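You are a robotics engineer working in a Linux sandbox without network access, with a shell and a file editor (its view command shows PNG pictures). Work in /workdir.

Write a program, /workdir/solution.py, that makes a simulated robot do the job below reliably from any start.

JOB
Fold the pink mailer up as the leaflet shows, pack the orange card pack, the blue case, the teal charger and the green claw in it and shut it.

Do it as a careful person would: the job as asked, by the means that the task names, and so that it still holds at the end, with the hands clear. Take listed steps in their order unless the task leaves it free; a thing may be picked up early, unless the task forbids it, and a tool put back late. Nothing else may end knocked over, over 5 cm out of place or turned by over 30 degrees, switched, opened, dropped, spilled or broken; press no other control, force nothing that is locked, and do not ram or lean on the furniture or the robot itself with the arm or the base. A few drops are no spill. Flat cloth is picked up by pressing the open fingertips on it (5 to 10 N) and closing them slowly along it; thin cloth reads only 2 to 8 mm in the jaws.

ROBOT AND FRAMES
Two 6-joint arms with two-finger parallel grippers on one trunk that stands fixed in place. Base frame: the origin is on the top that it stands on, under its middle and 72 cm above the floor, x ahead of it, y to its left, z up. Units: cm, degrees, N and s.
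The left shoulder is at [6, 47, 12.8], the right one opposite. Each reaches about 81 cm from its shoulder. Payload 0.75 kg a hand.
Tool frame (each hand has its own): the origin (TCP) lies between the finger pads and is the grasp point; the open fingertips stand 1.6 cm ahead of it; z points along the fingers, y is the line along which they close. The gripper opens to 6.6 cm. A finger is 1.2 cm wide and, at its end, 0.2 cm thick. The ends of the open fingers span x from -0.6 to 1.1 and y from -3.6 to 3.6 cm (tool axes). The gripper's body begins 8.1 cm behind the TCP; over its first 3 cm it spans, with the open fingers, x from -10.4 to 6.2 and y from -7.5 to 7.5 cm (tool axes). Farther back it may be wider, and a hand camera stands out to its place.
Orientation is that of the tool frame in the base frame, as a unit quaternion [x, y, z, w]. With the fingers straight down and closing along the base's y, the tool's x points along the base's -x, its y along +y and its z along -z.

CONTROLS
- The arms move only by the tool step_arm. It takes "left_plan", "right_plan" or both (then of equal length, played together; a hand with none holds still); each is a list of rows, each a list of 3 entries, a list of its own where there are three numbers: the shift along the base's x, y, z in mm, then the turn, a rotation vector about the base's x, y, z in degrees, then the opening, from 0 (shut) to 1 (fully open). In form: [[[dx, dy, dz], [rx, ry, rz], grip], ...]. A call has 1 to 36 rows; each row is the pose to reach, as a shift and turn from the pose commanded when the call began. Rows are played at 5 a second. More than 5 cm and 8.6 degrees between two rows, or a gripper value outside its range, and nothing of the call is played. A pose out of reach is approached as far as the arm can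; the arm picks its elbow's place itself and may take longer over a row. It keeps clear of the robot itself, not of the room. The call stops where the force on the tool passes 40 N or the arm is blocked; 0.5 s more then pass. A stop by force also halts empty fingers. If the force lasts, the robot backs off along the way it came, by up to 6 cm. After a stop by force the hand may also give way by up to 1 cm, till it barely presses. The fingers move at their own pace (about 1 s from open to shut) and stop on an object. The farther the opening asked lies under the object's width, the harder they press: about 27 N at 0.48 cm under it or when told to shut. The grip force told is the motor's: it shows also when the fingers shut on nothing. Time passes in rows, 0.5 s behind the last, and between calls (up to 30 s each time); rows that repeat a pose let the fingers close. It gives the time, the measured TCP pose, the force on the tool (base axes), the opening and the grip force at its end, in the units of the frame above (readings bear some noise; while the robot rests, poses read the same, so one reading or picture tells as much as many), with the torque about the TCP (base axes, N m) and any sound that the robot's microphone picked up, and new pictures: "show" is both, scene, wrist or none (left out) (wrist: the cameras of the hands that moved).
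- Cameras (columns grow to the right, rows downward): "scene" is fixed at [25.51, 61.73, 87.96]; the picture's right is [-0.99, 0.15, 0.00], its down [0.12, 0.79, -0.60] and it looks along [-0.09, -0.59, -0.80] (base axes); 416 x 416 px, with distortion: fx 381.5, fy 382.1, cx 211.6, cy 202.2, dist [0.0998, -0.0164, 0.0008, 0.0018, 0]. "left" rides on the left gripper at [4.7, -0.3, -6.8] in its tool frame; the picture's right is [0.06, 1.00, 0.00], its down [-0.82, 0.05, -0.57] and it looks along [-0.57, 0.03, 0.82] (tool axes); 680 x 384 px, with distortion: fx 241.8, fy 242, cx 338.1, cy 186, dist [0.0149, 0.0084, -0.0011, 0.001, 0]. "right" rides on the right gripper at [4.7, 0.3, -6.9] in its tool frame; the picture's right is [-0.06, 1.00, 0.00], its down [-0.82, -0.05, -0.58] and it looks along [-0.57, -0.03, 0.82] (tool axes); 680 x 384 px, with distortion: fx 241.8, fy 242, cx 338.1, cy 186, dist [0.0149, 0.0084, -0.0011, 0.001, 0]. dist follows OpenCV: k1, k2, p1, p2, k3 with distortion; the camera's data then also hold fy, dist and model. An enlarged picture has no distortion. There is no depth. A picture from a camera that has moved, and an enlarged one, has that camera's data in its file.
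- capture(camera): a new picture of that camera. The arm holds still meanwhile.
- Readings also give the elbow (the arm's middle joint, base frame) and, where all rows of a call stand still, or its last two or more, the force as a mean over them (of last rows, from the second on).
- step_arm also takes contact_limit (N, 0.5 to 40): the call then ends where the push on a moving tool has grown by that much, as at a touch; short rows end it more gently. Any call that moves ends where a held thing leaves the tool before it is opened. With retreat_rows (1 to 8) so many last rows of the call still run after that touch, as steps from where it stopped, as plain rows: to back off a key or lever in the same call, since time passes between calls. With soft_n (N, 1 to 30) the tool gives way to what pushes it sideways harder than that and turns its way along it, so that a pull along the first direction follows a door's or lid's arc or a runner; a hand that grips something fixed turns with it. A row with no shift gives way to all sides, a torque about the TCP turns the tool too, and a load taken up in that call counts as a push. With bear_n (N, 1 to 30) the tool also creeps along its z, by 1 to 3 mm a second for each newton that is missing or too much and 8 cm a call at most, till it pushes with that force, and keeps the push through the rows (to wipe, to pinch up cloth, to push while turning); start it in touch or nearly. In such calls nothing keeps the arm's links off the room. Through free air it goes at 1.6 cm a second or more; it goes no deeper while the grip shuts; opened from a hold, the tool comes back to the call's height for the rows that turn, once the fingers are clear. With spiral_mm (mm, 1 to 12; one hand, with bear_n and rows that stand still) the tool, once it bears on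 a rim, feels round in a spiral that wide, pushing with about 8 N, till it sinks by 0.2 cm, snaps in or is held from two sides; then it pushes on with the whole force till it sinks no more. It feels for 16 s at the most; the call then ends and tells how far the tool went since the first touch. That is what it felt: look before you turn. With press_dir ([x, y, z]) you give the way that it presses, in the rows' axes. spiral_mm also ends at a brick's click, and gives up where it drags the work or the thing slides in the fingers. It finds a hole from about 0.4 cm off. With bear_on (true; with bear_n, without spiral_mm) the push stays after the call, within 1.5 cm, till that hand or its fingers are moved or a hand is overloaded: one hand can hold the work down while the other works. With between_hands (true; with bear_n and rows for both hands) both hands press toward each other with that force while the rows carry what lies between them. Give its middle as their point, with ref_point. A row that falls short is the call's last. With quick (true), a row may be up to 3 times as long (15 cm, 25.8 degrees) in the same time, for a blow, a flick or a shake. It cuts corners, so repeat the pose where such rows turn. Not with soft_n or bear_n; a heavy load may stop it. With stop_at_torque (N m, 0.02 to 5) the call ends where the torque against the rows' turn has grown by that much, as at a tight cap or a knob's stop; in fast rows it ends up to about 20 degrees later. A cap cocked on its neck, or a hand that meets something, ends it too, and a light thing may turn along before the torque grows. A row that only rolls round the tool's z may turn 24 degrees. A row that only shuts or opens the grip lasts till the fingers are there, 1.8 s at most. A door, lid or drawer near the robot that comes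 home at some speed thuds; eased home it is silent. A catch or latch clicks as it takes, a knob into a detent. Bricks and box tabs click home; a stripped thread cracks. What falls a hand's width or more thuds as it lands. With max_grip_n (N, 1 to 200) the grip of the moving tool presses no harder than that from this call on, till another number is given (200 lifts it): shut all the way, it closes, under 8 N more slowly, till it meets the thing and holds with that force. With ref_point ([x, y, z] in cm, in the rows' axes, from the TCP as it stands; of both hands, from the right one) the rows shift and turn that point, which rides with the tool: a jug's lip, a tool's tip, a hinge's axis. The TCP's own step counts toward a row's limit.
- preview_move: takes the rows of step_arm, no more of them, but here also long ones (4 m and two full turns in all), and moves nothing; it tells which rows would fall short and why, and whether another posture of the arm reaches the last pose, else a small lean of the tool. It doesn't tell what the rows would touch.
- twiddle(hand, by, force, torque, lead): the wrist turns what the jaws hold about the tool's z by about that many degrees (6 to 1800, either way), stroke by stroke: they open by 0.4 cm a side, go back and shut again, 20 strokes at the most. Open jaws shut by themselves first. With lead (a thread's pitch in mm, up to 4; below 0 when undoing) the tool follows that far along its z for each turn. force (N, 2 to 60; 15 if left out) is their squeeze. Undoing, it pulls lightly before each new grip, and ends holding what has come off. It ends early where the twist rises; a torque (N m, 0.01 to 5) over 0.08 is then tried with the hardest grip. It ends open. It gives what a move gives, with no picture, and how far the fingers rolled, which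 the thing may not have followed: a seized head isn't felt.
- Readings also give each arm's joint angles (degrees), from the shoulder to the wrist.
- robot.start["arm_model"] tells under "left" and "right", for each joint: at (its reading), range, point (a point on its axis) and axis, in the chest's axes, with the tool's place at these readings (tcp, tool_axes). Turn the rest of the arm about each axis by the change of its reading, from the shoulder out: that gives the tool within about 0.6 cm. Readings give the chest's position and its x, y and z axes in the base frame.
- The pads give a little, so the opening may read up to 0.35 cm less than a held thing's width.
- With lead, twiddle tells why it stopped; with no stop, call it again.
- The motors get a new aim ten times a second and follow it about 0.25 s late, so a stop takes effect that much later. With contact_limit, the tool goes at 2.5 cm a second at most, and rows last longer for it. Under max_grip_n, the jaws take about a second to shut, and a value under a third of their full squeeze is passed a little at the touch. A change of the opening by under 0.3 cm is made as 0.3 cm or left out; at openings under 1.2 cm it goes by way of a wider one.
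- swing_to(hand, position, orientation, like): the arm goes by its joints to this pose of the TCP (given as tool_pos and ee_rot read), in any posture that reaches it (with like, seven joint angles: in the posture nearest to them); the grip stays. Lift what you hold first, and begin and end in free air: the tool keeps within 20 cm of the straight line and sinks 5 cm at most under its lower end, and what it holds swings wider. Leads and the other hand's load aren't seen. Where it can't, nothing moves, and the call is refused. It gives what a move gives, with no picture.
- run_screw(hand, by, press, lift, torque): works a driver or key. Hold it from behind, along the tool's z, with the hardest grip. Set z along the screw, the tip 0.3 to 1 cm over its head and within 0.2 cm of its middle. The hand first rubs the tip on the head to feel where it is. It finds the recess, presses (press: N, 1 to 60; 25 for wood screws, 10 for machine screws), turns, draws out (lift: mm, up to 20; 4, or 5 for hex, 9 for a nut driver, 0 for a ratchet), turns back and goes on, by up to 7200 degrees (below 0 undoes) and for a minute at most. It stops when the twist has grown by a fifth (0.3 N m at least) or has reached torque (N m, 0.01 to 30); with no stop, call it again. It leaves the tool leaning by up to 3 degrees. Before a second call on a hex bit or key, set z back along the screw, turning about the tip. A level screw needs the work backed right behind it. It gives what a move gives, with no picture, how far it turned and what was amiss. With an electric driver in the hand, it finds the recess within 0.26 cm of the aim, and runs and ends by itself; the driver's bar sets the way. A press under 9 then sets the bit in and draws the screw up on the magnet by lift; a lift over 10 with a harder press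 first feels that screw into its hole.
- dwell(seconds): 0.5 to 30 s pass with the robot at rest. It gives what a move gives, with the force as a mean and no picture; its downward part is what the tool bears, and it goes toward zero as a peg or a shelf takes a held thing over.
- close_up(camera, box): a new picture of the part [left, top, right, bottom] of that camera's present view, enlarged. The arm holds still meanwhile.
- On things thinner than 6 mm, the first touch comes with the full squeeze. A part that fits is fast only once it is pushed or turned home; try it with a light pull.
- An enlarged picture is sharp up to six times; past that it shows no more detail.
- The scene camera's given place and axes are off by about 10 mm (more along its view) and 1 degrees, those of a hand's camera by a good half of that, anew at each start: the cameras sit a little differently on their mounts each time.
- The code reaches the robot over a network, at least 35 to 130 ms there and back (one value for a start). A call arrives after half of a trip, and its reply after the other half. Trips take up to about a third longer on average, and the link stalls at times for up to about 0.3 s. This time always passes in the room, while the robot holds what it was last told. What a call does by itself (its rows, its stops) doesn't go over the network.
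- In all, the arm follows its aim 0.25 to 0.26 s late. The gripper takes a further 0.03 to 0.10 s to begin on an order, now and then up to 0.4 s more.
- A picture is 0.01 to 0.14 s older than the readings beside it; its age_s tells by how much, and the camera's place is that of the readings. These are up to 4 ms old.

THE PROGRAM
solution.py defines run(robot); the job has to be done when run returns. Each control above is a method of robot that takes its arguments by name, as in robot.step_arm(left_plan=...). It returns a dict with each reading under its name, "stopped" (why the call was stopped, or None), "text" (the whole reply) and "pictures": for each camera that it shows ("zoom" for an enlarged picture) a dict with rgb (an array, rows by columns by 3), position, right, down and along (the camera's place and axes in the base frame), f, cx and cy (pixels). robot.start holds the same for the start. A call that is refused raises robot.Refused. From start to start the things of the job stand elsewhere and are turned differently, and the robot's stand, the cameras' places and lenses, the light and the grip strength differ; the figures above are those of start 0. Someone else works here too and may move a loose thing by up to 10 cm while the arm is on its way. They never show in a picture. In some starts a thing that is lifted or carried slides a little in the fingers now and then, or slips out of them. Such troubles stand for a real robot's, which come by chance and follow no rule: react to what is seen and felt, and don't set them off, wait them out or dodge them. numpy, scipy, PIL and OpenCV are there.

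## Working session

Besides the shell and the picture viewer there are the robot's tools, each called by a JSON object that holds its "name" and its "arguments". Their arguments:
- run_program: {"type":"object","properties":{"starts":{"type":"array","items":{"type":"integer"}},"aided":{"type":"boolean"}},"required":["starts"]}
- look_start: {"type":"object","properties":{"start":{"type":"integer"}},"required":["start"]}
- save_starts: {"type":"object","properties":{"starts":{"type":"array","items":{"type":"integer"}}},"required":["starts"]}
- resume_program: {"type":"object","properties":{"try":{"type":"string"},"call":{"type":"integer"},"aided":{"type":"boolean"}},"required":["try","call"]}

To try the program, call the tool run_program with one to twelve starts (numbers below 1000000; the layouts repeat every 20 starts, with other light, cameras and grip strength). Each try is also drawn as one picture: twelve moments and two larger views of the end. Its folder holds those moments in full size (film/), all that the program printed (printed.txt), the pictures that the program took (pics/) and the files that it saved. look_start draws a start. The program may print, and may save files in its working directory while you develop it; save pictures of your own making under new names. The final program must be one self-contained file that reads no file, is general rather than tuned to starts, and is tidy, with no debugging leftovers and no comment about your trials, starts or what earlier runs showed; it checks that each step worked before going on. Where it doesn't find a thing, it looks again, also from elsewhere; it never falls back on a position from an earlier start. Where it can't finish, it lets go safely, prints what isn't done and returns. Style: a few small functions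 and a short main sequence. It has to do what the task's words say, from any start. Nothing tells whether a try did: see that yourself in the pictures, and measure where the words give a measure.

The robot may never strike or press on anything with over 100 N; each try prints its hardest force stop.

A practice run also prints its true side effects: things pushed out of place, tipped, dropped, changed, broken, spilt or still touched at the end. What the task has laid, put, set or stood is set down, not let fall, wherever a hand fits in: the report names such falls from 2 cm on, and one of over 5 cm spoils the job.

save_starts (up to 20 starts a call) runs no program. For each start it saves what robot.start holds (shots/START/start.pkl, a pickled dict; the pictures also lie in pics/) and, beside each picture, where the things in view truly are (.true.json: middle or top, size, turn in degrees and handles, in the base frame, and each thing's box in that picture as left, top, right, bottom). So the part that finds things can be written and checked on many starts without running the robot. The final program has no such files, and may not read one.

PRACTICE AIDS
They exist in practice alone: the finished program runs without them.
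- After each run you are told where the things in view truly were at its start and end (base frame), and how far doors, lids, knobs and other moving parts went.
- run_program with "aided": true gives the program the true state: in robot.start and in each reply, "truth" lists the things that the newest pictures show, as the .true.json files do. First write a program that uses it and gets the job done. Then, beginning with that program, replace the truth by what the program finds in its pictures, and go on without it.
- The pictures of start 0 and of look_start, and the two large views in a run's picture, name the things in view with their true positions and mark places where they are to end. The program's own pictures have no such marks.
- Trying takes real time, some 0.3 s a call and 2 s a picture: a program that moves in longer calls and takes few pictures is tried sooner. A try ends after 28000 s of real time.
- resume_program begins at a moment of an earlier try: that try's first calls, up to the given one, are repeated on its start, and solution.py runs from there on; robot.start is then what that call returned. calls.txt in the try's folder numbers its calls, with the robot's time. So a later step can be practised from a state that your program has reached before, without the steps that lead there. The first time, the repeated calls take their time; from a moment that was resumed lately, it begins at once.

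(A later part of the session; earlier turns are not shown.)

```bash
cd /workdir && cat src/a_model.py src/b_arms.py
```

```text
"""Fold the pink mailer, pack the four things in it and shut it.

Lengths are in cm and forces in N. Joint angles are in radians, all other angles in degrees.
"""
from collections import namedtuple
from itertools import groupby, product

import cv2
import numpy as np
from scipy.optimize import least_squares
from scipy.spatial.distance import cdist
from scipy.spatial.transform import Rotation


class Failed(Exception):
    """A step did not work."""


# ---------------------------------------------------------------- geometry

X, Y, Z = np.eye(3)


def unit(v):
    v = np.asarray(v, float)
    return v / (np.linalg.norm(v, axis=-1, keepdims=True) + 1e-12)


def turn(vector):
    """Rotation matrix of a rotation vector in degrees."""
    vector = np.asarray(vector, float)
    return Rotation.from_rotvec(vector.reshape(-1, 3), degrees=True).as_matrix().reshape(vector.shape + (3,))


def turn_of(R):
    return Rotation.from_matrix(R).as_rotvec(degrees=True)


def bearing_of(v):
    return np.degrees(np.arctan2(v[1], v[0]))


def sin(degrees):
    return np.sin(np.radians(degrees))


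def cos(degrees):
    return np.cos(np.radians(degrees))


# ---------------------------------------------------------------- the arms

HANDS = LEFT, RIGHT = 'left', 'right'
OTHER = {LEFT: RIGHT, RIGHT: LEFT}
SHOULDER = {LEFT: np.array([6, 47, 12.8]), RIGHT: np.array([6, -47, 12.8])}
UPPER_ARM, CRANK, FOREARM, WRIST = 30.59, np.radians(11.22), 30.0, 19.98
LINKS = np.array([0 * Z, UPPER_ARM * (np.sin(CRANK) * X + np.cos(CRANK) * Z), FOREARM * Z, 0 * Z, WRIST * Z, 0 * Z])
AXES = np.array([Z, Y, Y, Z, Y, Z])
TIP = np.array([0.3, 0, 1.6])       # midway between the fingertips, in the tool frame
OPEN = 6.6
FLIPS = 1, -1                       # the hand works the same when it is rolled by half a turn
# The joints keep to these angles: inside their range, off a folded elbow and off a straight wrist.
LOWEST, HIGHEST = np.radians([[-150, -95, 30, -170, 10, -170], [150, 66, 155, 170, 121, 170]])

# Balls (x, y, z, radius; from TIP) that cover one shut finger, and the rest of the hand.
FINGER = np.array([[0, .1, -.4, .4], [0, .5, -2, 1.1], [-.2, 1, -4, 1.7], [-.4, 1.5, -6.5, 2.4]])
PALM = np.array([[-.2, y, -10.2, 2] for y in (-6, -3, 0, 3, 6)]
                + [[4.3, 0, -9.5, 2], [-5, 0, -13, 3], [-8.2, 0, -12.8, 3.2], [0, 0, -14, 3.4], [0, 0, -18, 3.4], [0, 0, -21.6, 3.6]])

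# Where a hand is to be: its TIP, the tool's axes (columns), the opening, the force it pushes with,
# how far it moves in one row on the way there, and the seconds it stays.
CREEP, SLOW, STEADY, BRISK = .2, .5, 1.2, 2
Pose = namedtuple('Pose', 'tip R gap force step pause', defaults=[0 * Z, STEADY, 0])


def pointing(bearing, tilt, roll=0):
    """Tool axes, tilted from straight down toward the bearing. At roll 0 the fingertips are level, at 90 one is above the other."""
    return turn(bearing * Z) @ turn((180 - tilt) * Y) @ turn(roll * Z)


def chain(hand, q):
    """The points and axes of the six joints (the last point is the TCP), and the tool's axes."""
    R, p, points, axes = np.eye(3), SHOULDER[hand] + 0 * q[..., :3], [], []
    for i in range(6):
        R = R @ turn(np.degrees(q[..., i, None]) * AXES[i])
        points.append(p)
        axes.append(R @ AXES[i])
        p = p + R @ LINKS[i]
    return np.stack(points, -2), np.stack(axes, -2), R


def tip_of(hand, q):
    points, _, R = chain(hand, q)
    return points[..., 5, :] + R @ TIP, R


def joints_for(hand, tip, R):
    """Joint angles with the elbow up; out of reach the arm is stretched."""
    wrist = tip - R @ (TIP + WRIST * Z) - SHOULDER[hand]
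    bend = np.arccos(np.clip(((wrist ** 2).sum(-1) - UPPER_ARM ** 2 - FOREARM ** 2) / (2 * UPPER_ARM * FOREARM), -1, 1))
    lean = (np.arctan2(np.hypot(wrist[..., 0], wrist[..., 1]), wrist[..., 2])
            - np.arctan2(FOREARM * np.sin(bend), UPPER_ARM + FOREARM * np.cos(bend)))
    swing = np.arctan2(wrist[..., 1], wrist[..., 0])
    M = turn(-np.degrees(lean + bend)[..., None] * Y) @ turn(-np.degrees(swing)[..., None] * Z) @ R
    return np.stack([swing, lean - CRANK, bend + CRANK, np.arctan2(M[..., 1, 2], M[..., 0, 2]),
                     np.arccos(np.clip(M[..., 2, 2], -1, 1)), np.arctan2(M[..., 2, 1], -M[..., 2, 0])], -1)


def leeway(q):
    """Degrees left to the nearest joint limit."""
    return np.degrees(np.minimum(q - LOWEST, HIGHEST - q)).min(-1)


def hand_balls(tip, R, gap):
    """Balls that cover a hand (or one in each of several poses): eight for the fingers, then the rest."""
    finger = FINGER + [0, gap / 2, 0, 0]
    local = np.vstack([finger, finger * [1, -1, 1, 1], PALM])
    centres = tip[..., None, :] + local[:, :3] @ R.swapaxes(-1, -2)
    return np.concatenate([centres, local[:, 3:] + 0 * centres[..., :1]], -1)


def arm_balls(hand, q, gap):
    """Like hand_balls for the postures q, followed by balls for the forearm and the upper arm."""
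    points, _, R = chain(hand, q)
    share = np.linspace(0, 1, 7)[1:, None]
    centres = np.concatenate([points[..., [a], :] * (1 - share) + points[..., [b], :] * share for a, b in ((4, 2), (2, 1))], -2)
    links = np.concatenate([centres, 3.6 + 0 * centres[..., :1]], -1)
    return np.concatenate([hand_balls(points[..., 5, :] + R @ TIP, R, gap), links], -2)


def distance(balls, others):
    """The least distance of each ball from any of the others."""
    flat = balls.reshape(-1, 4)
    return ((cdist(flat[:, :3], others[:, :3]) - others[:, 3]).min(1) - flat[:, 3]).reshape(balls.shape[:-1])


def as_balls(points, radius):
    return np.c_[points, np.full(len(points), radius)]


POLE = np.array([[0, 0, 1, 5.2], [0, 0, 5, 4.8], [0, 0, 9, 3.2]] + [[0, 0, z, 2] for z in range(12, 60, 2)])
BASES = {hand: np.array([[x, y, 0, 10], [x, y, 10, 6.5], [x - 12, y, 2, 6]]) for hand, (x, y, _) in SHOULDER.items()}


# ---------------------------------------------------------------- the mailer
# Its frame lies under the middle of its floor, with y toward the lid. Parts on the side +x end in '+'.

CARD = 0.3
WALL_Y, LID_Y, TUCK_Y = 6.66, 12.96, 25.94
EAR_X, OUTER_X, TOP_X, INNER_X, END_X, WING_X, WING_END = 10.5, 10.84, 17.13, 17.81, 23.83, 9.7, 15.03
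SIDE = {1: '+', -1: '-'}

# The panel it hangs on, a point of that crease, the way from there into the panel, its outline on the flat blank.
Panel = namedtuple('Panel', 'parent crease outward outline')


def blank_panels():
    def both_sides(half):
        return half + [(-x, y) for x, y in half[::-1]]

    def side(outline, s, t=1):
        return [(s * x, t * y) for x, y in outline][::s * t]

    def band(half):
        return [(x, -y) for x, y in half] + half[::-1]

    ear = [(EAR_X, 6.99), (16.33, 6.99), (16.69, 7.38), (16.69, 11.13), (14.17, 12.5), (EAR_X, 12.77)]
    inner = band([(INNER_X, 6.38), (END_X, 6.06), (END_X, 4.7), (24.08, 4.5), (24.08, 2.5), (END_X, 2.3)])
    wing = [(WING_X, 13.27), (10.68, 13.46), (12.17, 14.33), (13.6, 16.06), (WING_END, 18.62), (WING_END, 23.3), (WING_X, 25.28)]
    panels = {'floor': (None, 0, Z, both_sides([(OUTER_X, -WALL_Y), (OUTER_X, WALL_Y)])),
              'front': ('floor', WALL_Y, -Y, both_sides([(.4, -11.95), (.9, -12.35), (1.1, -LID_Y), (EAR_X, -LID_Y), (EAR_X, -WALL_Y)])),
              'back': ('floor', WALL_Y, Y, both_sides([(EAR_X, WALL_Y), (EAR_X, LID_Y)])),
              'lid': ('back', LID_Y, Y, both_sides([(WING_X, LID_Y), (WING_X, TUCK_Y)])),
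              'tuck': ('lid', TUCK_Y, Y, both_sides([(9.19, TUCK_Y), (9.19, 29.7), (8.55, 30.98), (7.3, 31.6)]))}
    for s, n in SIDE.items():
        panels.update({'outer' + n: ('floor', OUTER_X, s * X, side(band([(OUTER_X, 6.78), (TOP_X, 6.78)]), s)),
                       'top' + n: ('outer' + n, TOP_X, s * X, side(band([(TOP_X, 6.38), (INNER_X, 6.38)]), s)),
                       'inner' + n: ('top' + n, INNER_X, s * X, side(inner, s)),
                       'front ear' + n: ('front', EAR_X, s * X, side(ear, s, -1)),
                       'back ear' + n: ('back', EAR_X, s * X, side(ear, s)),
                       'wing' + n: ('lid', WING_X, s * X, side(wing, s))})
    return {name: Panel(parent, at * way + CARD / 2 * Z, way, np.float32(outline))
            for name, (parent, at, way, outline) in panels.items()}


PANELS = blank_panels()
SLOTS = [np.float32([(s * 10.145 + a * .225, t * 3.51 + b * 1.36) for a, b in ((-1, -1), (-1, 1), (1, 1), (1, -1))])
         for s in SIDE for t in SIDE]
CHART = np.zeros((800, 800), np.uint8)          # the panels' numbers from 1, on a grid of 1 mm
for number, panel in enumerate(PANELS.values(), 1):
    cv2.fillPoly(CHART, [np.int32(np.round(panel.outline * 10 + 400))], number)


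def panel_at(flat):
    """Index of the panel at points of the flat blank, or -1."""
    cell = np.clip(np.round(flat[..., :2] * 10 + 400), 0, 799).astype(int)
    return CHART[cell[..., 1], cell[..., 0]].astype(int) - 1


def along(outline, step):
    """Points along an outline, and its outward normals there."""
    points, normals = [], []
    for a, b in zip(outline, np.roll(outline, -1, 0)):
        count = int(np.linalg.norm(b - a) / step)
        points += [[*(a + (b - a) * (i + .5) / count), 0] for i in range(count)]
        normals += [unit([b[1] - a[1], a[0] - b[0], 0])] * count
    return np.array(points), np.array(normals)


def cut_edges():
    """Points on the blank's cut edges, their outward normals and the panels they belong to."""
    found = []
    for index, outline in list(enumerate(p.outline for p in PANELS.values()))[1:] + [(0, slot) for slot in SLOTS]:
        points, normals = along(outline, .4)
        beyond = panel_at(points + .14 * normals)
        names = list(PANELS)
        cut = [index == 0 or b < 0 or names[index] != PANELS[names[b]].parent and names[b] != PANELS[names[index]].parent
               for b in beyond]
        found.append(np.c_[points + CARD / 2 * Z, normals, np.full(len(points), index)][cut])
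    found = np.vstack(found)
    return found[:, :3], found[:, 3:6], found[:, 6].astype(int)


EDGE, EDGE_NORMAL, EDGE_PANEL = cut_edges()
FACE = np.array([[x, y, CARD / 2] for x in np.arange(-23.25, 24, 1.5) for y in np.arange(-12, 32, 1.5)])
FACE = FACE[panel_at(FACE) >= 0]
FACE_PANEL = panel_at(FACE)


def flat_box(x, y, yaw):
    """The mailer's state: its place on the table and the angle of each crease."""
    return dict(dict.fromkeys(list(PANELS)[1:], 0.), x=x, y=y, yaw=yaw)


def frames(box):
    """For each panel, the turn and shift from the flat blank to the base frame."""
    found = {'floor': (turn(box['yaw'] * Z), np.array([box['x'], box['y'], 0.]))}
    folds = turn([np.cross(p.outward, Z) * box[name] for name, p in PANELS.items() if p.parent])
    for (name, panel), fold in zip(list(PANELS.items())[1:], folds):
        R, shift = found[panel.parent]
        found[name] = R @ fold, R @ (panel.crease - fold @ panel.crease) + shift
    return tuple(map(np.array, zip(*found.values())))


def frame_of(box, name):
    return tuple(part[list(PANELS).index(name)] for part in frames(box))


def placed(frame, points, panels):
    return np.einsum('nij,nj->ni', frame[0][panels], points) + frame[1][panels]


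def box_balls(box):
    frame = frames(box)
    return as_balls(np.vstack([placed(frame, FACE, FACE_PANEL), placed(frame, EDGE[::3], EDGE_PANEL[::3])]), CARD / 2)


# ---------------------------------------------------------------- moving

# Per joint: the sag under gravity (rad per N m), the lag that friction leaves, and the stiffness (N m per rad).
SAG = np.radians([0, .16, .11, .55, .35, 0])
LAG, LAG_PER_LOAD = np.radians([[.18, .55, .48, .25, .28, .22], [0, .07, 0, 0, 0, 0]])
STIFFNESS = np.array([160, 265, 227, 60, 60, 30.])
PARKED = {LEFT: np.radians([0, -22, 108, 0, 88, 0]), RIGHT: np.radians([0, -22, 108, 0, 88, 0])}

Posture = namedtuple('Posture', 'q gap force', defaults=[0 * Z])


class Arms:
    """Moves the hands to true poses, making up for the joints' offsets, sag and friction."""

    def __init__(self, robot):
        self.robot = robot
        self.offset = {hand: np.zeros(6) for hand in HANDS}     # true angles minus read ones
        self.heading = {hand: np.zeros(6) for hand in HANDS}    # the way that each joint last moved
        self.reading, self.aim, self.sent = robot.start, {}, {}
        self.anchor()

    def anchor(self):
        """Rows count from the commanded pose, which is not told at the start or after a stop: command a known one."""
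        for hand in HANDS:
            position, R = self.read_pose(hand)
            self.reading = self.robot.swing_to(hand=hand, position=(position + Z).tolist(), orientation=list(self.reading[hand + '_ee_rot']))
            self.sent[hand] = position + Z, R
            self.aim[hand] = Posture(self.read(hand) + self.offset[hand], self.reading[hand + '_finger_gap'])

    def read_pose(self, hand):
        return np.array(self.reading[hand + '_tool_pos']), Rotation.from_quat(self.reading[hand + '_ee_rot']).as_matrix()

    def read(self, hand):
        position, R = self.read_pose(hand)
        return joints_for(hand, position + R @ TIP, R)

    def pose(self, hand):
        """Where the hand truly is."""
        return Pose(*tip_of(hand, self.read(hand) + self.offset[hand]), self.reading[hand + '_finger_gap'])

    def aimed(self, hand):
        return Pose(*tip_of(hand, self.aim[hand].q), *self.aim[hand][1:])

    def balls(self, hand):
        return arm_balls(hand, *self.aim[hand][:2])

    def set_offset(self, hand, offset):
        self.aim[hand] = self.aim[hand]._replace(q=self.aim[hand].q + offset - self.offset[hand])
        self.offset[hand] = offset

    def command(self, hand, posture):
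        """The pose to ask for so that the arm comes to this posture next."""
        points, axes, R = chain(hand, posture.q)
        weights = (8.8, points[2], 2), (5.9, points[4], 4), (8.8, (points[4] + points[5]) / 2, 6)
        gravity = sum(-weight / 100 * np.cross(axes, at - points)[:, 2] * (np.arange(6) < joints) for weight, at, joints in weights)
        push = np.cross(axes, points[5] + R @ TIP - points) @ posture.force / 100 / STIFFNESS
        self.heading[hand] = np.clip(self.heading[hand] + (posture.q - self.aim[hand].q + push / 2) / np.radians(.12), -1, 1)
        self.aim[hand] = posture
        points, _, R = chain(hand, posture.q - self.offset[hand] - SAG * gravity + push
                             + self.heading[hand] * (LAG + LAG_PER_LOAD * abs(gravity)))
        return points[5], R

    def play(self, tracks, **options):
        """Go through equally long lists of postures, five a second."""
        rows, last = [], {hand: self.sent[hand] for hand in tracks}
        for postures in zip(*tracks.values()):
            now = {hand: self.command(hand, posture) for hand, posture in zip(tracks, postures)}
            steps = {hand: (now[hand][0] - last[hand][0], turn_of(now[hand][1] @ last[hand][1].T)) for hand in tracks}
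            count = 1 + int(max(max(np.linalg.norm(s) / 4.9, np.linalg.norm(t) / 8.5) for s, t in steps.values()))
            rows += [{hand: (last[hand][0] + s * share, turn(t * share) @ last[hand][1], self.aim[hand].gap)
                      for hand, (s, t) in steps.items()} for share in np.arange(1, count + 1) / count]
            last = now
        for first in range(0, len(rows), 36):
            part = rows[first:first + 36]
            self.reading = self.robot.step_arm(**options, **{hand + '_plan': [
                [(10 * (p - self.sent[hand][0])).tolist(), turn_of(R @ self.sent[hand][1].T).tolist(), float(np.clip(gap / OPEN, 0, 1))]
                for p, R, gap in (row[hand] for row in part)] for hand in tracks})
            self.sent.update({hand: part[-1][hand][:2] for hand in tracks})
            if self.reading['stopped'] or 'out of reach' in self.reading['text']:
                for hand in HANDS:
                    self.aim[hand] = Posture(self.read(hand) + self.offset[hand], self.aim[hand].gap)
                    self.heading[hand] = np.zeros(6)
                    self.sent[hand] = self.command(hand, self.aim[hand])
                raise Failed(self.reading['stopped'] or 'a pose is out of reach')

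    def move(self, paths, **options):
        """Go straight from pose to pose. The hands reach their nth poses together."""
        tracks, last = {hand: [] for hand in paths}, {hand: self.aimed(hand) for hand in paths}
        for poses in zip(*paths.values()):
            now = dict(zip(paths, poses))
            turns = {hand: turn_of(now[hand].R @ last[hand].R.T) for hand in paths}
            count = 1 + int(max(max(np.linalg.norm(now[hand].tip - last[hand].tip) / now[hand].step, np.linalg.norm(turns[hand]) / 7,
                                    abs(now[hand].gap - last[hand].gap) / 1.3) for hand in paths))
            for hand in paths:
                a, b = last[hand], now[hand]
                for share in np.arange(1, count + 1) / count:
                    q = joints_for(hand, a.tip + (b.tip - a.tip) * share, turn(turns[hand] * share) @ a.R)
                    tracks[hand].append(Posture(q, a.gap + (b.gap - a.gap) * share, a.force + (b.force - a.force) * share))
            last = now
        self.play(tracks, **options)

    def insist(self, hand, pose):
        """Stay for the pose's pause and push as hard as it takes to get there, up to the pose's force."""
        points, axes, _ = chain(hand, self.aim[hand].q)
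        way, push = unit(pose.force), np.linalg.norm(self.aim[hand].force)
        give = ((np.cross(axes, pose.tip - points) @ way) ** 2 / STIFFNESS).sum() / 100 + 1e-6
        for _ in range(pose.pause):
            self.move({hand: [pose._replace(force=push * way)] * 2})
            push = np.clip(push + .8 * (pose.tip - self.pose(hand).tip) @ way / give, 0, np.linalg.norm(pose.force))

    def follow(self, hand, path):
        for pause, poses in groupby(path, lambda pose: pose.pause):
            if pause:
                self.insist(hand, next(poses))
            else:
                self.move({hand: list(poses)})

    def route(self, hand, goal, gap, obstacles, load):
        """Postures that lead to the goal through free air, by way of one posture between where that is needed."""
        def line(a, b):
            points = tip_of(hand, np.linspace(a, b, 9))[0]
            length = np.linalg.norm(np.diff(points, axis=0), axis=1).sum()
            return np.linspace(a, b, 2 + int(max(length / 4, np.degrees(np.linalg.norm(b - a)) / 8)))[1:]

        def room(track):
            balls = arm_balls(hand, track, max(gap, self.aim[hand].gap))
            if load:
                tip, R = tip_of(hand, track)
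                balls = np.hstack([balls] + [as_balls(tip + x * R[..., 0], 2)[:, None] for x in (-4, 0, 4)])
            return np.minimum(distance(balls, obstacles), balls[..., 2] - balls[..., 3]).min(-1)

        start, random = self.aim[hand].q, np.random.default_rng(0)
        ends = room(np.array([start, goal])) - .3
        for spread in np.linspace(0, 1, 150) ** .7:
            between = (start + goal) / 2 + spread * np.radians(random.normal([0, -25, 0, 0, 15, 0], [25, 20, 20, 25, 25, 20]))
            between = np.clip(between, LOWEST, HIGHEST)
            track = np.vstack([line(start, between), line(between, goal)]) if spread else line(start, goal)
            rows = np.arange(len(track))
            if (room(track) >= np.minimum(2.5, np.minimum(ends[0] + .4 * rows, ends[1] + .4 * rows[::-1]))).all():
                return [Posture(q, gap) for q in track]
        raise Failed(f'no free way for the {hand} arm')
```

```bash
cd /workdir && cat src/c_see.py src/d_cell.py
```

```text
# ---------------------------------------------------------------- seeing

class View:
    """A picture and its camera. A hand's camera also has the arm's read angles and its place in the tool frame."""

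    def __init__(self, picture, camera, arms):
        self.rgb, self.camera = np.float32(picture['rgb']), camera
        self.focal = np.array([picture['f'], picture.get('fy', picture['f'])])
        self.centre = np.array([picture['cx'], picture['cy']])
        self.dist = np.array(picture.get('dist', np.zeros(5)), float)
        axes = Rotation.from_matrix(np.transpose([picture['right'], picture['down'], picture['along']])).as_matrix()
        self.told = self.place = np.array(picture['position'], float), axes
        if camera in HANDS:
            position, R = arms.read_pose(camera)
            self.q, self.gap = arms.read(camera), arms.reading[camera + '_finger_gap']
            self.told = (self.place[0] - position) @ R, R.T @ axes
        smooth = cv2.GaussianBlur(self.rgb, (0, 0), 1)
        red, green, blue = cv2.split(smooth)
        self.hsv = cv2.split(cv2.cvtColor(smooth, cv2.COLOR_RGB2HSV))
        self.pink = red - green + np.minimum(blue - green, 0)
        self.slope = np.dstack(np.gradient(self.pink)[::-1])
        self.is_pink = cv2.blur(self.pink, (3, 3)) > .16 * cv2.blur(red, (3, 3)) + 2
        self.contrast = np.median(self.pink[self.is_pink]) if self.is_pink.any() else 40

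    def true_place(self, mount, offset=None):
        """The camera's place, given the error of its mount (shift and turn) and its arm's joint offsets."""
        position, axes = self.told[0] + mount[:3], turn(mount[3:]) @ self.told[1]
        if self.camera not in HANDS:
            return position, axes
        points, _, R = chain(self.camera, self.q + offset)
        return points[5] + R @ position, R @ axes

    def pixels(self, points, place=None):
        position, axes = place or self.place
        local = (points - position) @ axes
        x, y = np.moveaxis(local[..., :2] / np.maximum(local[..., 2:], 1e-3), -1, 0)
        k1, k2, p1, p2, k3 = self.dist
        r = np.minimum(x * x + y * y, 4)
        scale = 1 + r * (k1 + r * (k2 + r * k3)) + 2 * np.clip(p1 * y + p2 * x, -.1, .1)
        return np.stack([x * scale + p2 * r, y * scale + p1 * r], -1) * self.focal + self.centre

    def shows(self, pixels):
        return ((pixels > 2) & (pixels < np.array(self.pink.shape[::-1]) - 3)).all(-1)


def sample(image, pixels):
    return cv2.remap(np.float32(image), np.float32(np.clip(pixels, -9, 9999)), None, cv2.INTER_LINEAR)


def table_grid(low, high, step, height=0.):
    x, y = np.meshgrid(np.arange(low[0], high[0], step), np.arange(low[1], high[1], step))
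    return np.dstack([x, y, 0 * x + height])


def best_match(score, grid, shape, size, yaws):
    """Place (x, y, yaw) and worth of the best match on a map of the table; shape weighs points in its own frame."""
    step = grid[0, 1, 0] - grid[0, 0, 0]
    half = int(size / step)
    patch = table_grid([-half] * 2, [half + 1] * 2, 1) * step
    padded, found = np.float32(np.pad(score, half)), []
    for yaw in yaws:
        weights = np.float32(shape(patch @ turn(yaw * Z)))
        _, worth, _, (column, row) = cv2.minMaxLoc(cv2.matchTemplate(padded, weights, cv2.TM_CCORR))
        found.append((worth / weights[weights > 0].sum(), *grid[row, column, :2], yaw))
    return max(found)[1:], max(found)[0]


def spot_blank(views):
    """The rough place of the flat blank, or None."""
    grid = table_grid((-25, -70), (70, 70), 1.)
    pink = np.max([sample(view.is_pink, view.pixels(grid)) for view in views], 0)
    place, worth = best_match(pink, grid, lambda points: np.where(panel_at(points) >= 0, 1, -.5), 34, range(0, 360, 3))
    return flat_box(*place) if worth > .35 else None


def hidden(frame, points, eye):
    """Which points have a panel between them and the eye."""
    R, shift = frame
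    start = np.einsum('pji,pnj->pni', R, points - shift[:, None])
    way = unit(np.einsum('pji,pj->pi', R, eye - shift)[:, None] - start)
    reach = (CARD / 2 - start[..., 2]) / (way[..., 2] + 1e-9)
    return ((reach > .1) & (reach < np.linalg.norm(points - eye, axis=1)) & (panel_at(start + way * reach[..., None]) >= 0)).any(0)


def edges_in(view, frame, place):
    """The cut edges that the view should show: points of the blank, their panels, pixels and outward normals."""
    facing = (unit(place[0] - placed(frame, EDGE, EDGE_PANEL)) * frame[0][EDGE_PANEL, :, 2]).sum(1)
    flat = EDGE + np.sign(facing)[:, None] * CARD / 2 * Z
    points = placed(frame, flat, EDGE_PANEL)
    pixels = view.pixels(points, place)
    ahead = view.pixels(placed(frame, flat + .05 * np.cross(Z, EDGE_NORMAL), EDGE_PANEL), place) - pixels
    normals = unit(ahead[:, ::-1] * [-1, 1]) * np.sign(facing)[:, None]
    seen = view.shows(pixels) & (abs(facing) > .1)
    seen[seen] = ~hidden(frame, points[seen], place[0])
    return flat[seen], EDGE_PANEL[seen], pixels[seen], normals[seen]


def edge_strength(view, pixels, normals, shifts):
    """How steeply the pink falls off along each normal, at these shifts; about 1 at a clean edge."""
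    slope = sample(view.slope, pixels[:, None] + normals[:, None] * shifts[:, None]) / (.27 * view.contrast)
    return -(slope * normals[:, None]).sum(-1) - abs((slope * (normals[:, ::-1] * [-1, 1])[:, None]).sum(-1))


def match_edges(view, frame, place, reach):
    """Like edges_in, but only edges that the picture shows within reach (pixels), at the pixels where it does."""
    flat, panels, pixels, normals = edges_in(view, frame, place)
    if len(flat):
        shifts = np.arange(-reach, reach + .1, .5)
        strength = edge_strength(view, pixels, normals, shifts)
        rows, best = np.arange(len(flat)), (strength * (1 - .3 * (shifts / reach) ** 2))[:, 1:-1].argmax(1) + 1
        before, peak, after = (strength[rows, best + i] for i in (-1, 0, 1))
        shift = shifts[best] + .5 * np.clip((after - before) / np.maximum(2 * (2 * peak - before - after), 1e-6), -1, 1)
        return tuple(a[peak > .3] for a in (flat, panels, pixels + normals * shift[:, None], normals))
    return flat, panels, pixels, normals


def misfit(view, frame, place, matches):
    flat, panels, pixels, normals = matches
    return ((view.pixels(placed(frame, flat, panels), place) - pixels) * normals).sum(1)


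def solve(errors, x, prior, scale):
    """Least squares that shrugs off errors far beyond scale and keeps x near 0 by prior; also the Hessian."""
    base = errors(x)
    J = np.transpose([(errors(x + 1e-3 * step) - base) / 1e-3 for step in np.eye(len(x))])
    new = x
    for _ in range(6):
        weighted = J.T / (1 + ((base + J @ (new - x)) / scale) ** 2)
        hessian = weighted @ J + np.diag((scale / prior) ** 2)
        new = np.linalg.solve(hessian, weighted @ (J @ x - base))
    return new, hessian


def locate_camera(view, box):
    """The camera's place as the blank shows it (in the blank's frame) and the weights of that fix, or None."""
    def place(x):
        return view.place[0] + x[:3], turn(x[3:]) @ view.place[1]

    frame, x = frames(box), np.zeros(6)
    for reach in 44, 36, 28, 20, 14, 10, 7, 5, 4, 3, 3:
        matches = match_edges(view, frame, place(x), reach)
        x, hessian = solve(lambda x: misfit(view, frame, place(x), matches), x, np.repeat([.8, 3], 3), reach / 6)
    good = (abs(misfit(view, frame, place(x), matches)) < .7).sum()
    if good < max(60, .3 * len(edges_in(view, frame, place(x))[0])):
        return None
    (position, axes), R, shift = place(x), frame[0][0], frame[1][0]
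    spread = np.linalg.inv(hessian) + np.diag(np.repeat([.03, .06], 3) ** 2)
    return (position - shift) @ R, R.T @ axes, np.linalg.cholesky(np.linalg.inv(spread)).T


def calibration_from(fixes, box):
    """The blank's place, the joints' offsets and the mounts' errors that explain the cameras' places best."""
    def unpack(x):
        return (flat_box(*(x[:3] + [box['x'], box['y'], box['yaw']])), dict(zip(HANDS, np.radians([x[3:9], x[9:15]]))),
                dict(zip((*HANDS, 'scene'), x[15:].reshape(3, 6))))

    def errors(x):
        blank, offsets, mounts = unpack(x)
        R, found = turn(blank['yaw'] * Z), []
        for view, (position, axes, weights) in fixes:
            place = view.true_place(mounts[view.camera], offsets.get(view.camera))
            found.append(weights @ np.r_[R @ position + [blank['x'], blank['y'], 0] - place[0], turn_of(R @ axes @ place[1].T)])
        return np.concatenate(found)

    prior = np.r_[9, 9, 9, [2, 1, 1, 4, 3, 4] * 2, [.6, .6, .6, .6, .6, .4] * 2, 1.5, 1.5, 1.5, 1, 1, 1]
    x = np.zeros(len(prior))
    for scale in 30, 10, 4, 2, 2:
        x, _ = solve(errors, x, prior * scale, scale)
    return unpack(x)


# ---------------------------------------------------------------- the workplace

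BEHIND = as_balls([[min(0, .55 * y - 12), y, z] for y in range(-33, 28, 3) for z in range(0, 31, 3)], 3)    # the leaflet's ground
LENS_TO_TIP, SIGHT = np.array([-4.4, 0, 8.4]), unit([-.33, 0, 1])     # in the tool frame; the sight passes the fingers


class Cell:
    """The robot with what it knows of the things on the table."""

    def __init__(self, robot):
        self.robot, self.arms = robot, Arms(robot)
        self.mounts = {camera: np.zeros(6) for camera in (*HANDS, 'scene')}
        self.scene = View(robot.start['pictures']['scene'], 'scene', self.arms)
        self.box = None
        self.furniture = np.vstack([POLE, BEHIND])
        self.board = self.edge = None

    def set_board(self, x, y, yaw):
        """The board lies square to the table's edge, and the table reaches past everything that stands on it."""
        self.board, middle, R = np.array([x, y, yaw]), np.array([x, y, 0]), turn(yaw * Z)
        plate = as_balls(table_grid((-15, -7), (15.1, 7.1), 1).reshape(-1, 3) @ R.T + middle - .3 * Z, 1)
        load = as_balls(table_grid((-12, -3), (12.1, 3.1), 2).reshape(-1, 3) @ R.T + middle + 1.7 * Z, 2.5)
        self.furniture = np.vstack([POLE, BEHIND, plate, load])
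        outward = R[:, 0] * np.sign(R[0, 0])
        self.edge = outward, (np.vstack([plate[:, :3], *SHOULDER.values()]) @ outward).max() + 5

    def inland(self, points):
        """How far the points lie from the table's edge."""
        return self.edge[1] - points @ self.edge[0]

    def corrected(self, view):
        view.place = view.true_place(self.mounts[view.camera], self.arms.offset.get(view.camera))
        return view

    def picture(self, camera):
        return self.corrected(View(self.robot.capture(camera=camera)['pictures'][camera], camera, self.arms))

    def close_up(self, points):
        """An enlarged picture of these points from the scene camera."""
        size = len(self.scene.pink)
        pixels = np.clip(self.corrected(self.scene).pixels(points), 0, size)
        side = int(np.clip(np.ptp(pixels, axis=0).max() + 16, size / 6, size))
        left, top = np.clip((pixels.min(0) + pixels.max(0) - side) / 2, 0, size - side).astype(int).tolist()
        reply = self.robot.close_up(camera='scene', box=[left, top, left + side, top + side])
        return self.corrected(View(reply['pictures']['zoom'], 'scene', self.arms))

    def obstacles(self, hand):
        return np.vstack([self.furniture, self.arms.balls(OTHER[hand])] + ([box_balls(self.box)] if self.box else []))

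    def swing(self, hand, q, gap=OPEN, load=False):
        self.arms.play({hand: self.arms.route(hand, q, gap, self.obstacles(hand), load)})

    def travel(self, hand, pose, load=False):
        self.swing(hand, joints_for(hand, pose.tip, pose.R), pose.gap, load)

    def park(self, *hands):
        for hand in hands:
            if abs(self.arms.aim[hand].q - PARKED[hand]).max() > .15:
                self.swing(hand, PARKED[hand])


def watch(cell, hand, target, reach=32, attempt=0):
    """Turn the hand's camera on the target from the arm's own side, and from elsewhere with each attempt."""
    toward = bearing_of(target - SHOULDER[hand])
    sides = np.roll([0, 35, -35], -attempt)
    R = np.array([pointing(toward + side, tilt) for side in sides for tilt in (18, 8, -4)])
    q = joints_for(hand, target + R @ (LENS_TO_TIP - reach * SIGHT), R)
    ease, q = leeway(q), np.clip(q, LOWEST, HIGHEST)
    room = distance(arm_balls(hand, q, OPEN), cell.obstacles(hand)).min(1)
    best = (np.minimum(room, 4) + np.clip(ease, -10, 4) / 10).argmax()
    if room[best] < 2.5:
        cell.park(hand)
    elif abs(q[best] - cell.arms.aim[hand].q).max() > .08:
        cell.swing(hand, q[best])


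def viewpoints(cell, hand, target, count):
    """Postures, as unlike each other as may be, from which the hand's camera looks at the target."""
    random = np.random.default_rng(1)
    R = turn(random.normal(0, 28, (1500, 3)) * [1, 1, 0]) @ turn(random.uniform(-180, 180, (1500, 1)) * Z) @ turn(180 * Y)
    eye = target + random.normal(0, 5, (1500, 3)) * [1, 1, 0] - R @ SIGHT * random.uniform(22, 32, (1500, 1))
    tip = eye + R @ LENS_TO_TIP
    q = joints_for(hand, tip, R)
    q = q[(leeway(q) > 12) & (abs(q[:, 3]) < 1.5) & (abs(q[:, 5]) < 2.3) & (tip[:, 2] > 11) & (R[:, 2, 2] < -.6)]
    balls = arm_balls(hand, q, OPEN)
    q = q[(distance(balls, cell.obstacles(hand)).min(1) > 6) & (balls[:, :19, 0].min(1) > 8) & (balls[..., 2].min(1) > 10)]
    if len(q) < count:
        raise Failed(f'the {hand} hand cannot get a view of the mailer')
    chosen = [abs(q[:, 3:] - [0, 1, 0]).sum(1).argmin()]
    while len(chosen) < count:
        chosen.append(cdist(q * [2, 2, 2, 1, 1.5, .8], q[chosen] * [2, 2, 2, 1, 1.5, .8]).min(1).argmax())
    return sorted(q[chosen], key=lambda angles: angles[5])


def calibrate(cell):
    """Use the flat blank as a target to find the joints' offsets and the cameras' true places."""
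    blank = box_balls(cell.box)[:, :3]
    middle = np.array([cell.box['x'], cell.box['y'], 0])
    views = [cell.close_up(blank)]
    for hand in HANDS:
        for q in viewpoints(cell, hand, middle, 9):
            cell.swing(hand, q)
            cell.arms.reading = cell.robot.dwell(seconds=.5)
            views.append(cell.picture(hand))
        cell.park(hand)
    for _ in range(2):
        fixes = [(view, fix) for view in views if (fix := locate_camera(cell.corrected(view), cell.box))]
        cell.box, offsets, cell.mounts = calibration_from(fixes, cell.box)
        for hand in HANDS:
            cell.arms.set_offset(hand, offsets[hand])
    return views
```

```bash
cd /workdir && cat src/e_plan.py
```

```text
# ---------------------------------------------------------------- one hand holds, the other works

# In the mailer's frame: the paths that would do a work, the holds that would do for it (short paths
# as well; none if one hand is enough), the creases' angles that it goes through, those that the hold
# brings about, and the hands that may do it.
Work = namedtuple('Work', 'paths holds stages held hands', defaults=[[], [], {}, HANDS])
Plan = namedtuple('Plan', 'place worker path hold')
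Drag = namedtuple('Drag', 'count strain hold balls')

PLACES = np.array([(x, y, yaw) for x in range(8, 41, 2) for y in range(-34, 35, 2) for yaw in range(-180, 180, 10)], float)
HOLD_FORCE, DRAG_FORCE = 12, 5


def place_of(box):
    return np.array([box['x'], box['y'], box['yaw']])


def at_place(place, pose):
    """A pose of the mailer's frame in the base frame, for one place of the mailer or many."""
    R = turn(place[..., 2:] * Z)
    return pose._replace(tip=R @ pose.tip + place * [1, 1, 0], R=R @ pose.R, force=R @ pose.force)


def on_box(cell, path):
    return [at_place(place_of(cell.box), pose) for pose in path]


def shaped(box, changes=()):
    """The mailer in its own frame, with some creases at other angles."""
    return {**box, 'x': 0, 'y': 0, 'yaw': 0, **dict(changes)}


def raised(*shapes):
    """Balls for the card that is off the table."""
    card = np.unique(np.vstack([box_balls(shape) for shape in shapes]).round(1), axis=0)
    return np.vstack([card[card[:, 2] > .6], [0, 0, -9, 0]])


def presses(*spots):
    """Holds with the shut fingers on card that lies on the table."""
    holds = []
    for (x, y), tilt, bearing, roll in product(spots, (10, 28, 44), range(0, 360, 30), (0, 90, -90)):
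        tip, R = np.array([x, y, CARD + (.2 if roll else .6) * sin(tilt)]), pointing(bearing, tilt, roll)
        holds.append([Pose(tip + 7 * Z, R, 0), Pose(tip + .6 * Z, R, 0), Pose(tip, R, 0, step=SLOW), Pose(tip, R, 0, -HOLD_FORCE * Z)])
    return holds


def pinch(shape, name, spot, slant, flip):
    """A hold on a panel at a spot of the blank. At slant 0 the hand comes over the edge that faces the crease."""
    R, shift = frame_of(shape, name)
    y, z = flip * Z, -turn(slant * Z) @ PANELS[name].outward
    tip, R = R @ [*spot, CARD / 2] + shift, R @ np.transpose([np.cross(y, z), y, z])
    return [Pose(tip - 5 * R[:, 2], R, 4), Pose(tip, R, 4), Pose(tip, R, 0), Pose(tip, R, 0), Pose(tip, R, 0)]


def clear_places(cell, places, shapes):
    """How much room the mailer has at each place, from the things around it and from falling off the table."""
    def at_places(points):
        return (points * [1, 1, 0]) @ turn(places[:, 2:] * Z).swapaxes(1, 2) + places[:, None] * [1, 1, 0]

    def room(points, things):
        grid = table_grid((-40, -80), (80, 80), 1.)
        chart = distance(as_balls(grid.reshape(-1, 3), 0), things * [1, 1, 0, 1]).reshape(grid.shape[:2])
        points = np.unique(np.vstack([np.round(points * [.7, .7, 0]) / .7, 0 * Z]), axis=0)
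        return sample(chart, (at_places(points) - grid[0, 0])[..., :2]).min(1)

    outline = np.vstack([placed(frames(shape), EDGE, EDGE_PANEL)[::5] for shape in shapes])
    card, stands, others = raised(*shapes)[:, :3], np.vstack([POLE, *BASES.values()]), cell.furniture[len(POLE):]
    return np.min([room(outline, others[others[:, 2] < 4]) + .5,
                   room(card[card[:, 2] < 10], stands[stands[:, 2] < 4]) + 1,       # flat card passes under the robot's feet
                   room(card, stands[stands[:, 2] > 9]),
                   cell.inland(at_places(np.c_[PANELS['floor'].outline, np.zeros(4)])).min(1) + 4], 0)


def awkwardness(q):
    return np.maximum(0, 1 - leeway(q) / 25) ** 2 + np.maximum(0, abs(q[..., 3]) - 1.4) ** 2 + 2 * np.maximum(0, abs(q[..., 2] - 1.7) - .6)


def strain(cell, hand, poses, places):
    """For each place of the mailer, how awkward the poses are for this arm; infinite where it cannot take them."""
    cost, left, before = np.zeros(len(places)), np.arange(len(places)), None
    for pose in poses:
        there = at_place(places[left], pose)
        q = joints_for(hand, there.tip, there.R)
        fine = (leeway(q) > 2) & ((pose.force[2] > -1.9 or pose.tip[2] > 3) | (cell.inland(there.tip) > 3.5))
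        if before is not None:
            fine &= abs(q - before).max(1) < 2
        cost[left] = np.where(fine, np.maximum(cost[left], awkwardness(q) + .04 * max(0, -pose.force[2]) * (1 + pose.R[2, 2])), np.inf)
        left, before = left[fine], q[fine]
    return cost


def ends(path):
    return path[:1] + path[-1:]


def swept(path):
    return np.array([hand_balls(*pose[:3]) for pose in path])


def arms_fit(cell, plan, card):
    """Whether both arms keep off the room, each other and (behind the hands) the mailer."""
    card = np.c_[card[:, :3] @ turn(plan.place[2] * Z).T + plan.place * [1, 1, 0], card[:, 3]]
    found = []
    for hand, poses in [(plan.worker, plan.path[::2] + plan.path[-1:])] + [(OTHER[plan.worker], ends(plan.hold))] * bool(plan.hold):
        poses = [at_place(plan.place, pose) for pose in poses]
        q = joints_for(hand, np.array([p.tip for p in poses]), np.array([p.R for p in poses]))
        balls = arm_balls(hand, q, max(p.gap for p in poses))
        if (distance(balls[:, 8:], np.vstack([cell.furniture, BASES[OTHER[hand]]])).min() < 1 or distance(balls[:, :8], cell.furniture).min() < .3
                or distance(balls[:, :19], BASES[hand]).min() < 1 or distance(balls[:, 19:], card).min() < 1):
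            return False
        found.append(balls.reshape(-1, 4))
    return not plan.hold or distance(*found).min() > 1


def choose(cell, work, reluctance):
    """Where the mailer should lie for this work, and which hand takes which path and hold."""
    shapes = [shaped(cell.box)] + [shaped(cell.box, work.held | stage) for stage in [{}, *work.stages]]
    card, still = raised(*shapes), box_balls(shapes[1])
    still = still[np.ptp([box_balls(shape) for shape in shapes[1:]], axis=0).max(1) < .01]
    holds = [hold for hold in work.holds
             if (distance(swept(hold[-1:])[:, 8:], raised(shapes[-1])) if hold[0].gap else distance(swept(hold[-1:]), card)).min() > .5]
    now = place_of(cell.box)
    places = np.vstack([now, PLACES + [0, 0, now[2]]])
    room = clear_places(cell, places, shapes)
    room[0] += 1.2
    places, room = places[room > 2], room[room > 2]
    way = np.linalg.norm((places - now) * [1, 1, .3], axis=1)
    effort = reluctance * (way > 0) + (.3 * (places[:, 2] != now[2]) + .025 * way) * (.2 if has_handle(cell.box) else 1) + .1 * np.maximum(0, 4 - room)
    scrape = [np.interp(distance(swept(path)[:, 8:], still).min(), [-.3, 1], [.5, 0], left=np.inf) for path in work.paths]
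    if work.holds:
        apart = [distance(swept([hold[-1] for hold in holds]), np.vstack(swept(path))).min(1) for path in work.paths if holds]
    else:
        holds, apart = [[]], np.full((len(work.paths), 1), 9)
    options = []
    for worker in work.hands:
        costs = np.array([effort + strain(cell, worker, path, places) + cost for path, cost in zip(work.paths, scrape)])
        best = np.argsort(costs.min(0))[:900]
        holding = np.array([strain(cell, OTHER[worker], ends(hold), places[best]) for hold in holds])
        for path, cost, gaps in zip(work.paths, costs[:, best], apart):
            total = cost + holding + np.where(gaps > 1, .1 * np.maximum(0, 4 - gaps), np.inf)[:, None]
            options += [(total[h, p], Plan(places[best[p]], worker, path, holds[h]))
                        for p, h in enumerate(total.argmin(0)) if np.isfinite(total[h, p])]
    for cost, plan in sorted(options, key=lambda option: option[0])[:500]:
        if arms_fit(cell, plan, card):
            return plan
    raise Failed('no place on the table suits this step')


def has_handle(box):
    return box['front'] > 60


def slide_way(cell, start, goal):
    """Places of the mailer that lead from start to goal without bumping into anything."""
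    random, ways = np.random.default_rng(0), []
    for spread in np.linspace(0, 1, 60):
        between = (start + goal) / 2 + spread * random.normal(0, [8, 8, 20 * (start[2] != goal[2])])
        share = np.linspace(0, 1, 13)[:, None]
        ways.append((1 - share) ** 2 * start + 2 * share * (1 - share) * between + share ** 2 * goal)
    room = clear_places(cell, np.vstack(ways), [shaped(cell.box)]).reshape(len(ways), -1)
    return ways[(np.minimum(room.min(1), 1.5) - np.linspace(0, .5, len(ways))).argmax()]


def drag(cell, hand, holds, way):
    """The hold with which this hand takes the mailer through most places of the way."""
    R = turn(way[:, 2:] * Z)
    tips = np.array([R @ hold[-1].tip for hold in holds]) + way * [1, 1, 0]
    q = joints_for(hand, tips, np.array([R @ hold[-1].R for hold in holds]))
    balls = arm_balls(hand, q, 0)
    local = np.concatenate([(balls[..., :3] - way[:, None] * [1, 1, 0]) @ R, balls[..., 3:]], -1)[:, :, 8:]
    fine = ((leeway(q) > 8) & (abs(np.diff(q, axis=1, prepend=q[:, :1])).max(-1) < 1) & (cell.inland(tips) + tips[..., 2] > 4)
            & (distance(balls, cell.furniture).min(-1) > 1.5) & (distance(local, raised(shaped(cell.box))).min(-1) > .7))
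    counts = fine.cumprod(1).sum(1)
    strains = (awkwardness(q) * fine.cumprod(1)).max(1) + [1 + hold[-1].R[2, 2] for hold in holds]
    best = (counts - strains).argmax()
    return Drag(counts[best], strains[best], holds[best], balls[best])


def best_drag(cell, goal):
    """The way and the holds for the next slide. Until the front wall gives a handle, it takes both hands to turn the blank."""
    now = place_of(cell.box)
    way, options = slide_way(cell, now, goal), []
    if has_handle(cell.box):
        groups = [[bearing_down(hold, 5) for hold in holding_front(cell.box, (-3, 3), cell.box['front'] + 3)]]
    else:
        groups = [presses(spot) for spot in [(x, 0) for x in range(-21, 22, 7)] + [(-5, 20), (5, 20)]]
        for left, right in product(*([drag(cell, hand, holds, way) for holds in groups] for hand in HANDS)):
            apart = [distance(a, b).min() > 2 for a, b in zip(left.balls, right.balls)]
            count, span = min(left.count, right.count, np.cumprod(apart).sum()), np.linalg.norm(left.hold[0].tip - right.hold[0].tip)
            if count > 2 and span > 13 and abs(goal[2] - now[2]) > 3:
                options.append((count - left.strain - right.strain - 30 / span, way[:count], {LEFT: left.hold, RIGHT: right.hold}))
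        way = slide_way(cell, now, np.r_[goal[:2], now[2]])
    options = options or [(one.count - one.strain - np.linalg.norm(one.hold[-1].tip) / 8, way[:one.count], {hand: one.hold})
                          for hand, holds in product(HANDS, groups) if (one := drag(cell, hand, holds, way)).count > 2]
    if not options:
        raise Failed('neither hand can slide the mailer')
    return max(options, key=lambda option: option[0])[1:]


def take_hold(cell, hand, hold):
    path = on_box(cell, hold)
    cell.travel(hand, path[0])
    cell.arms.follow(hand, path[1:])


def letting_go(hold):
    first, last = ends(hold)
    away = -6 * last.R[:, 2] if first.gap else first.tip - last.tip
    return [Pose(last.tip, last.R, last.gap), Pose(last.tip, last.R, first.gap), Pose(last.tip + away, last.R, first.gap)]


def slide(cell, goal):
    """Slide the mailer toward a place, as far as one hold allows."""
    way, holds = best_drag(cell, goal)
    cell.park(*HANDS)
    paths = {}
    for hand, hold in holds.items():
        take_hold(cell, hand, hold)
        poses = [at_place(place, hold[-1]) for place in way]
        paths[hand] = [b._replace(force=b.force + (not hold[0].gap) * DRAG_FORCE * unit(b.tip - a.tip)) for a, b in zip(poses, poses[1:])]
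    cell.arms.move(paths)
    cell.box.update(zip(('x', 'y', 'yaw'), way[-1]))
    cell.arms.move({hand: on_box(cell, letting_go(hold)) for hand, hold in holds.items()})
    look(cell)


def arrange(cell, work):
    """Bring the mailer to a place that suits the work."""
    for reluctance in .4, .8, 1.2, 2, 3, 5, 9, 9:
        plan = choose(cell, work, reluctance)
        if (plan.place == place_of(cell.box)).all():
            return plan
        slide(cell, plan.place)
    raise Failed('the mailer does not slide to where it is needed')


def perform(cell, work):
    plan = arrange(cell, work)
    holder = OTHER[plan.worker]
    cell.park(plan.worker if plan.hold else holder)
    if plan.hold:
        take_hold(cell, holder, plan.hold)
        cell.box.update(work.held)
    path = on_box(cell, plan.path)
    cell.travel(plan.worker, path[0])
    stroke(cell, plan.worker, path[1:])
    if plan.hold:
        cell.arms.follow(holder, on_box(cell, letting_go(plan.hold)))
    look(cell)


def stroke(cell, hand, path):
    cell.arms.follow(hand, path)
```

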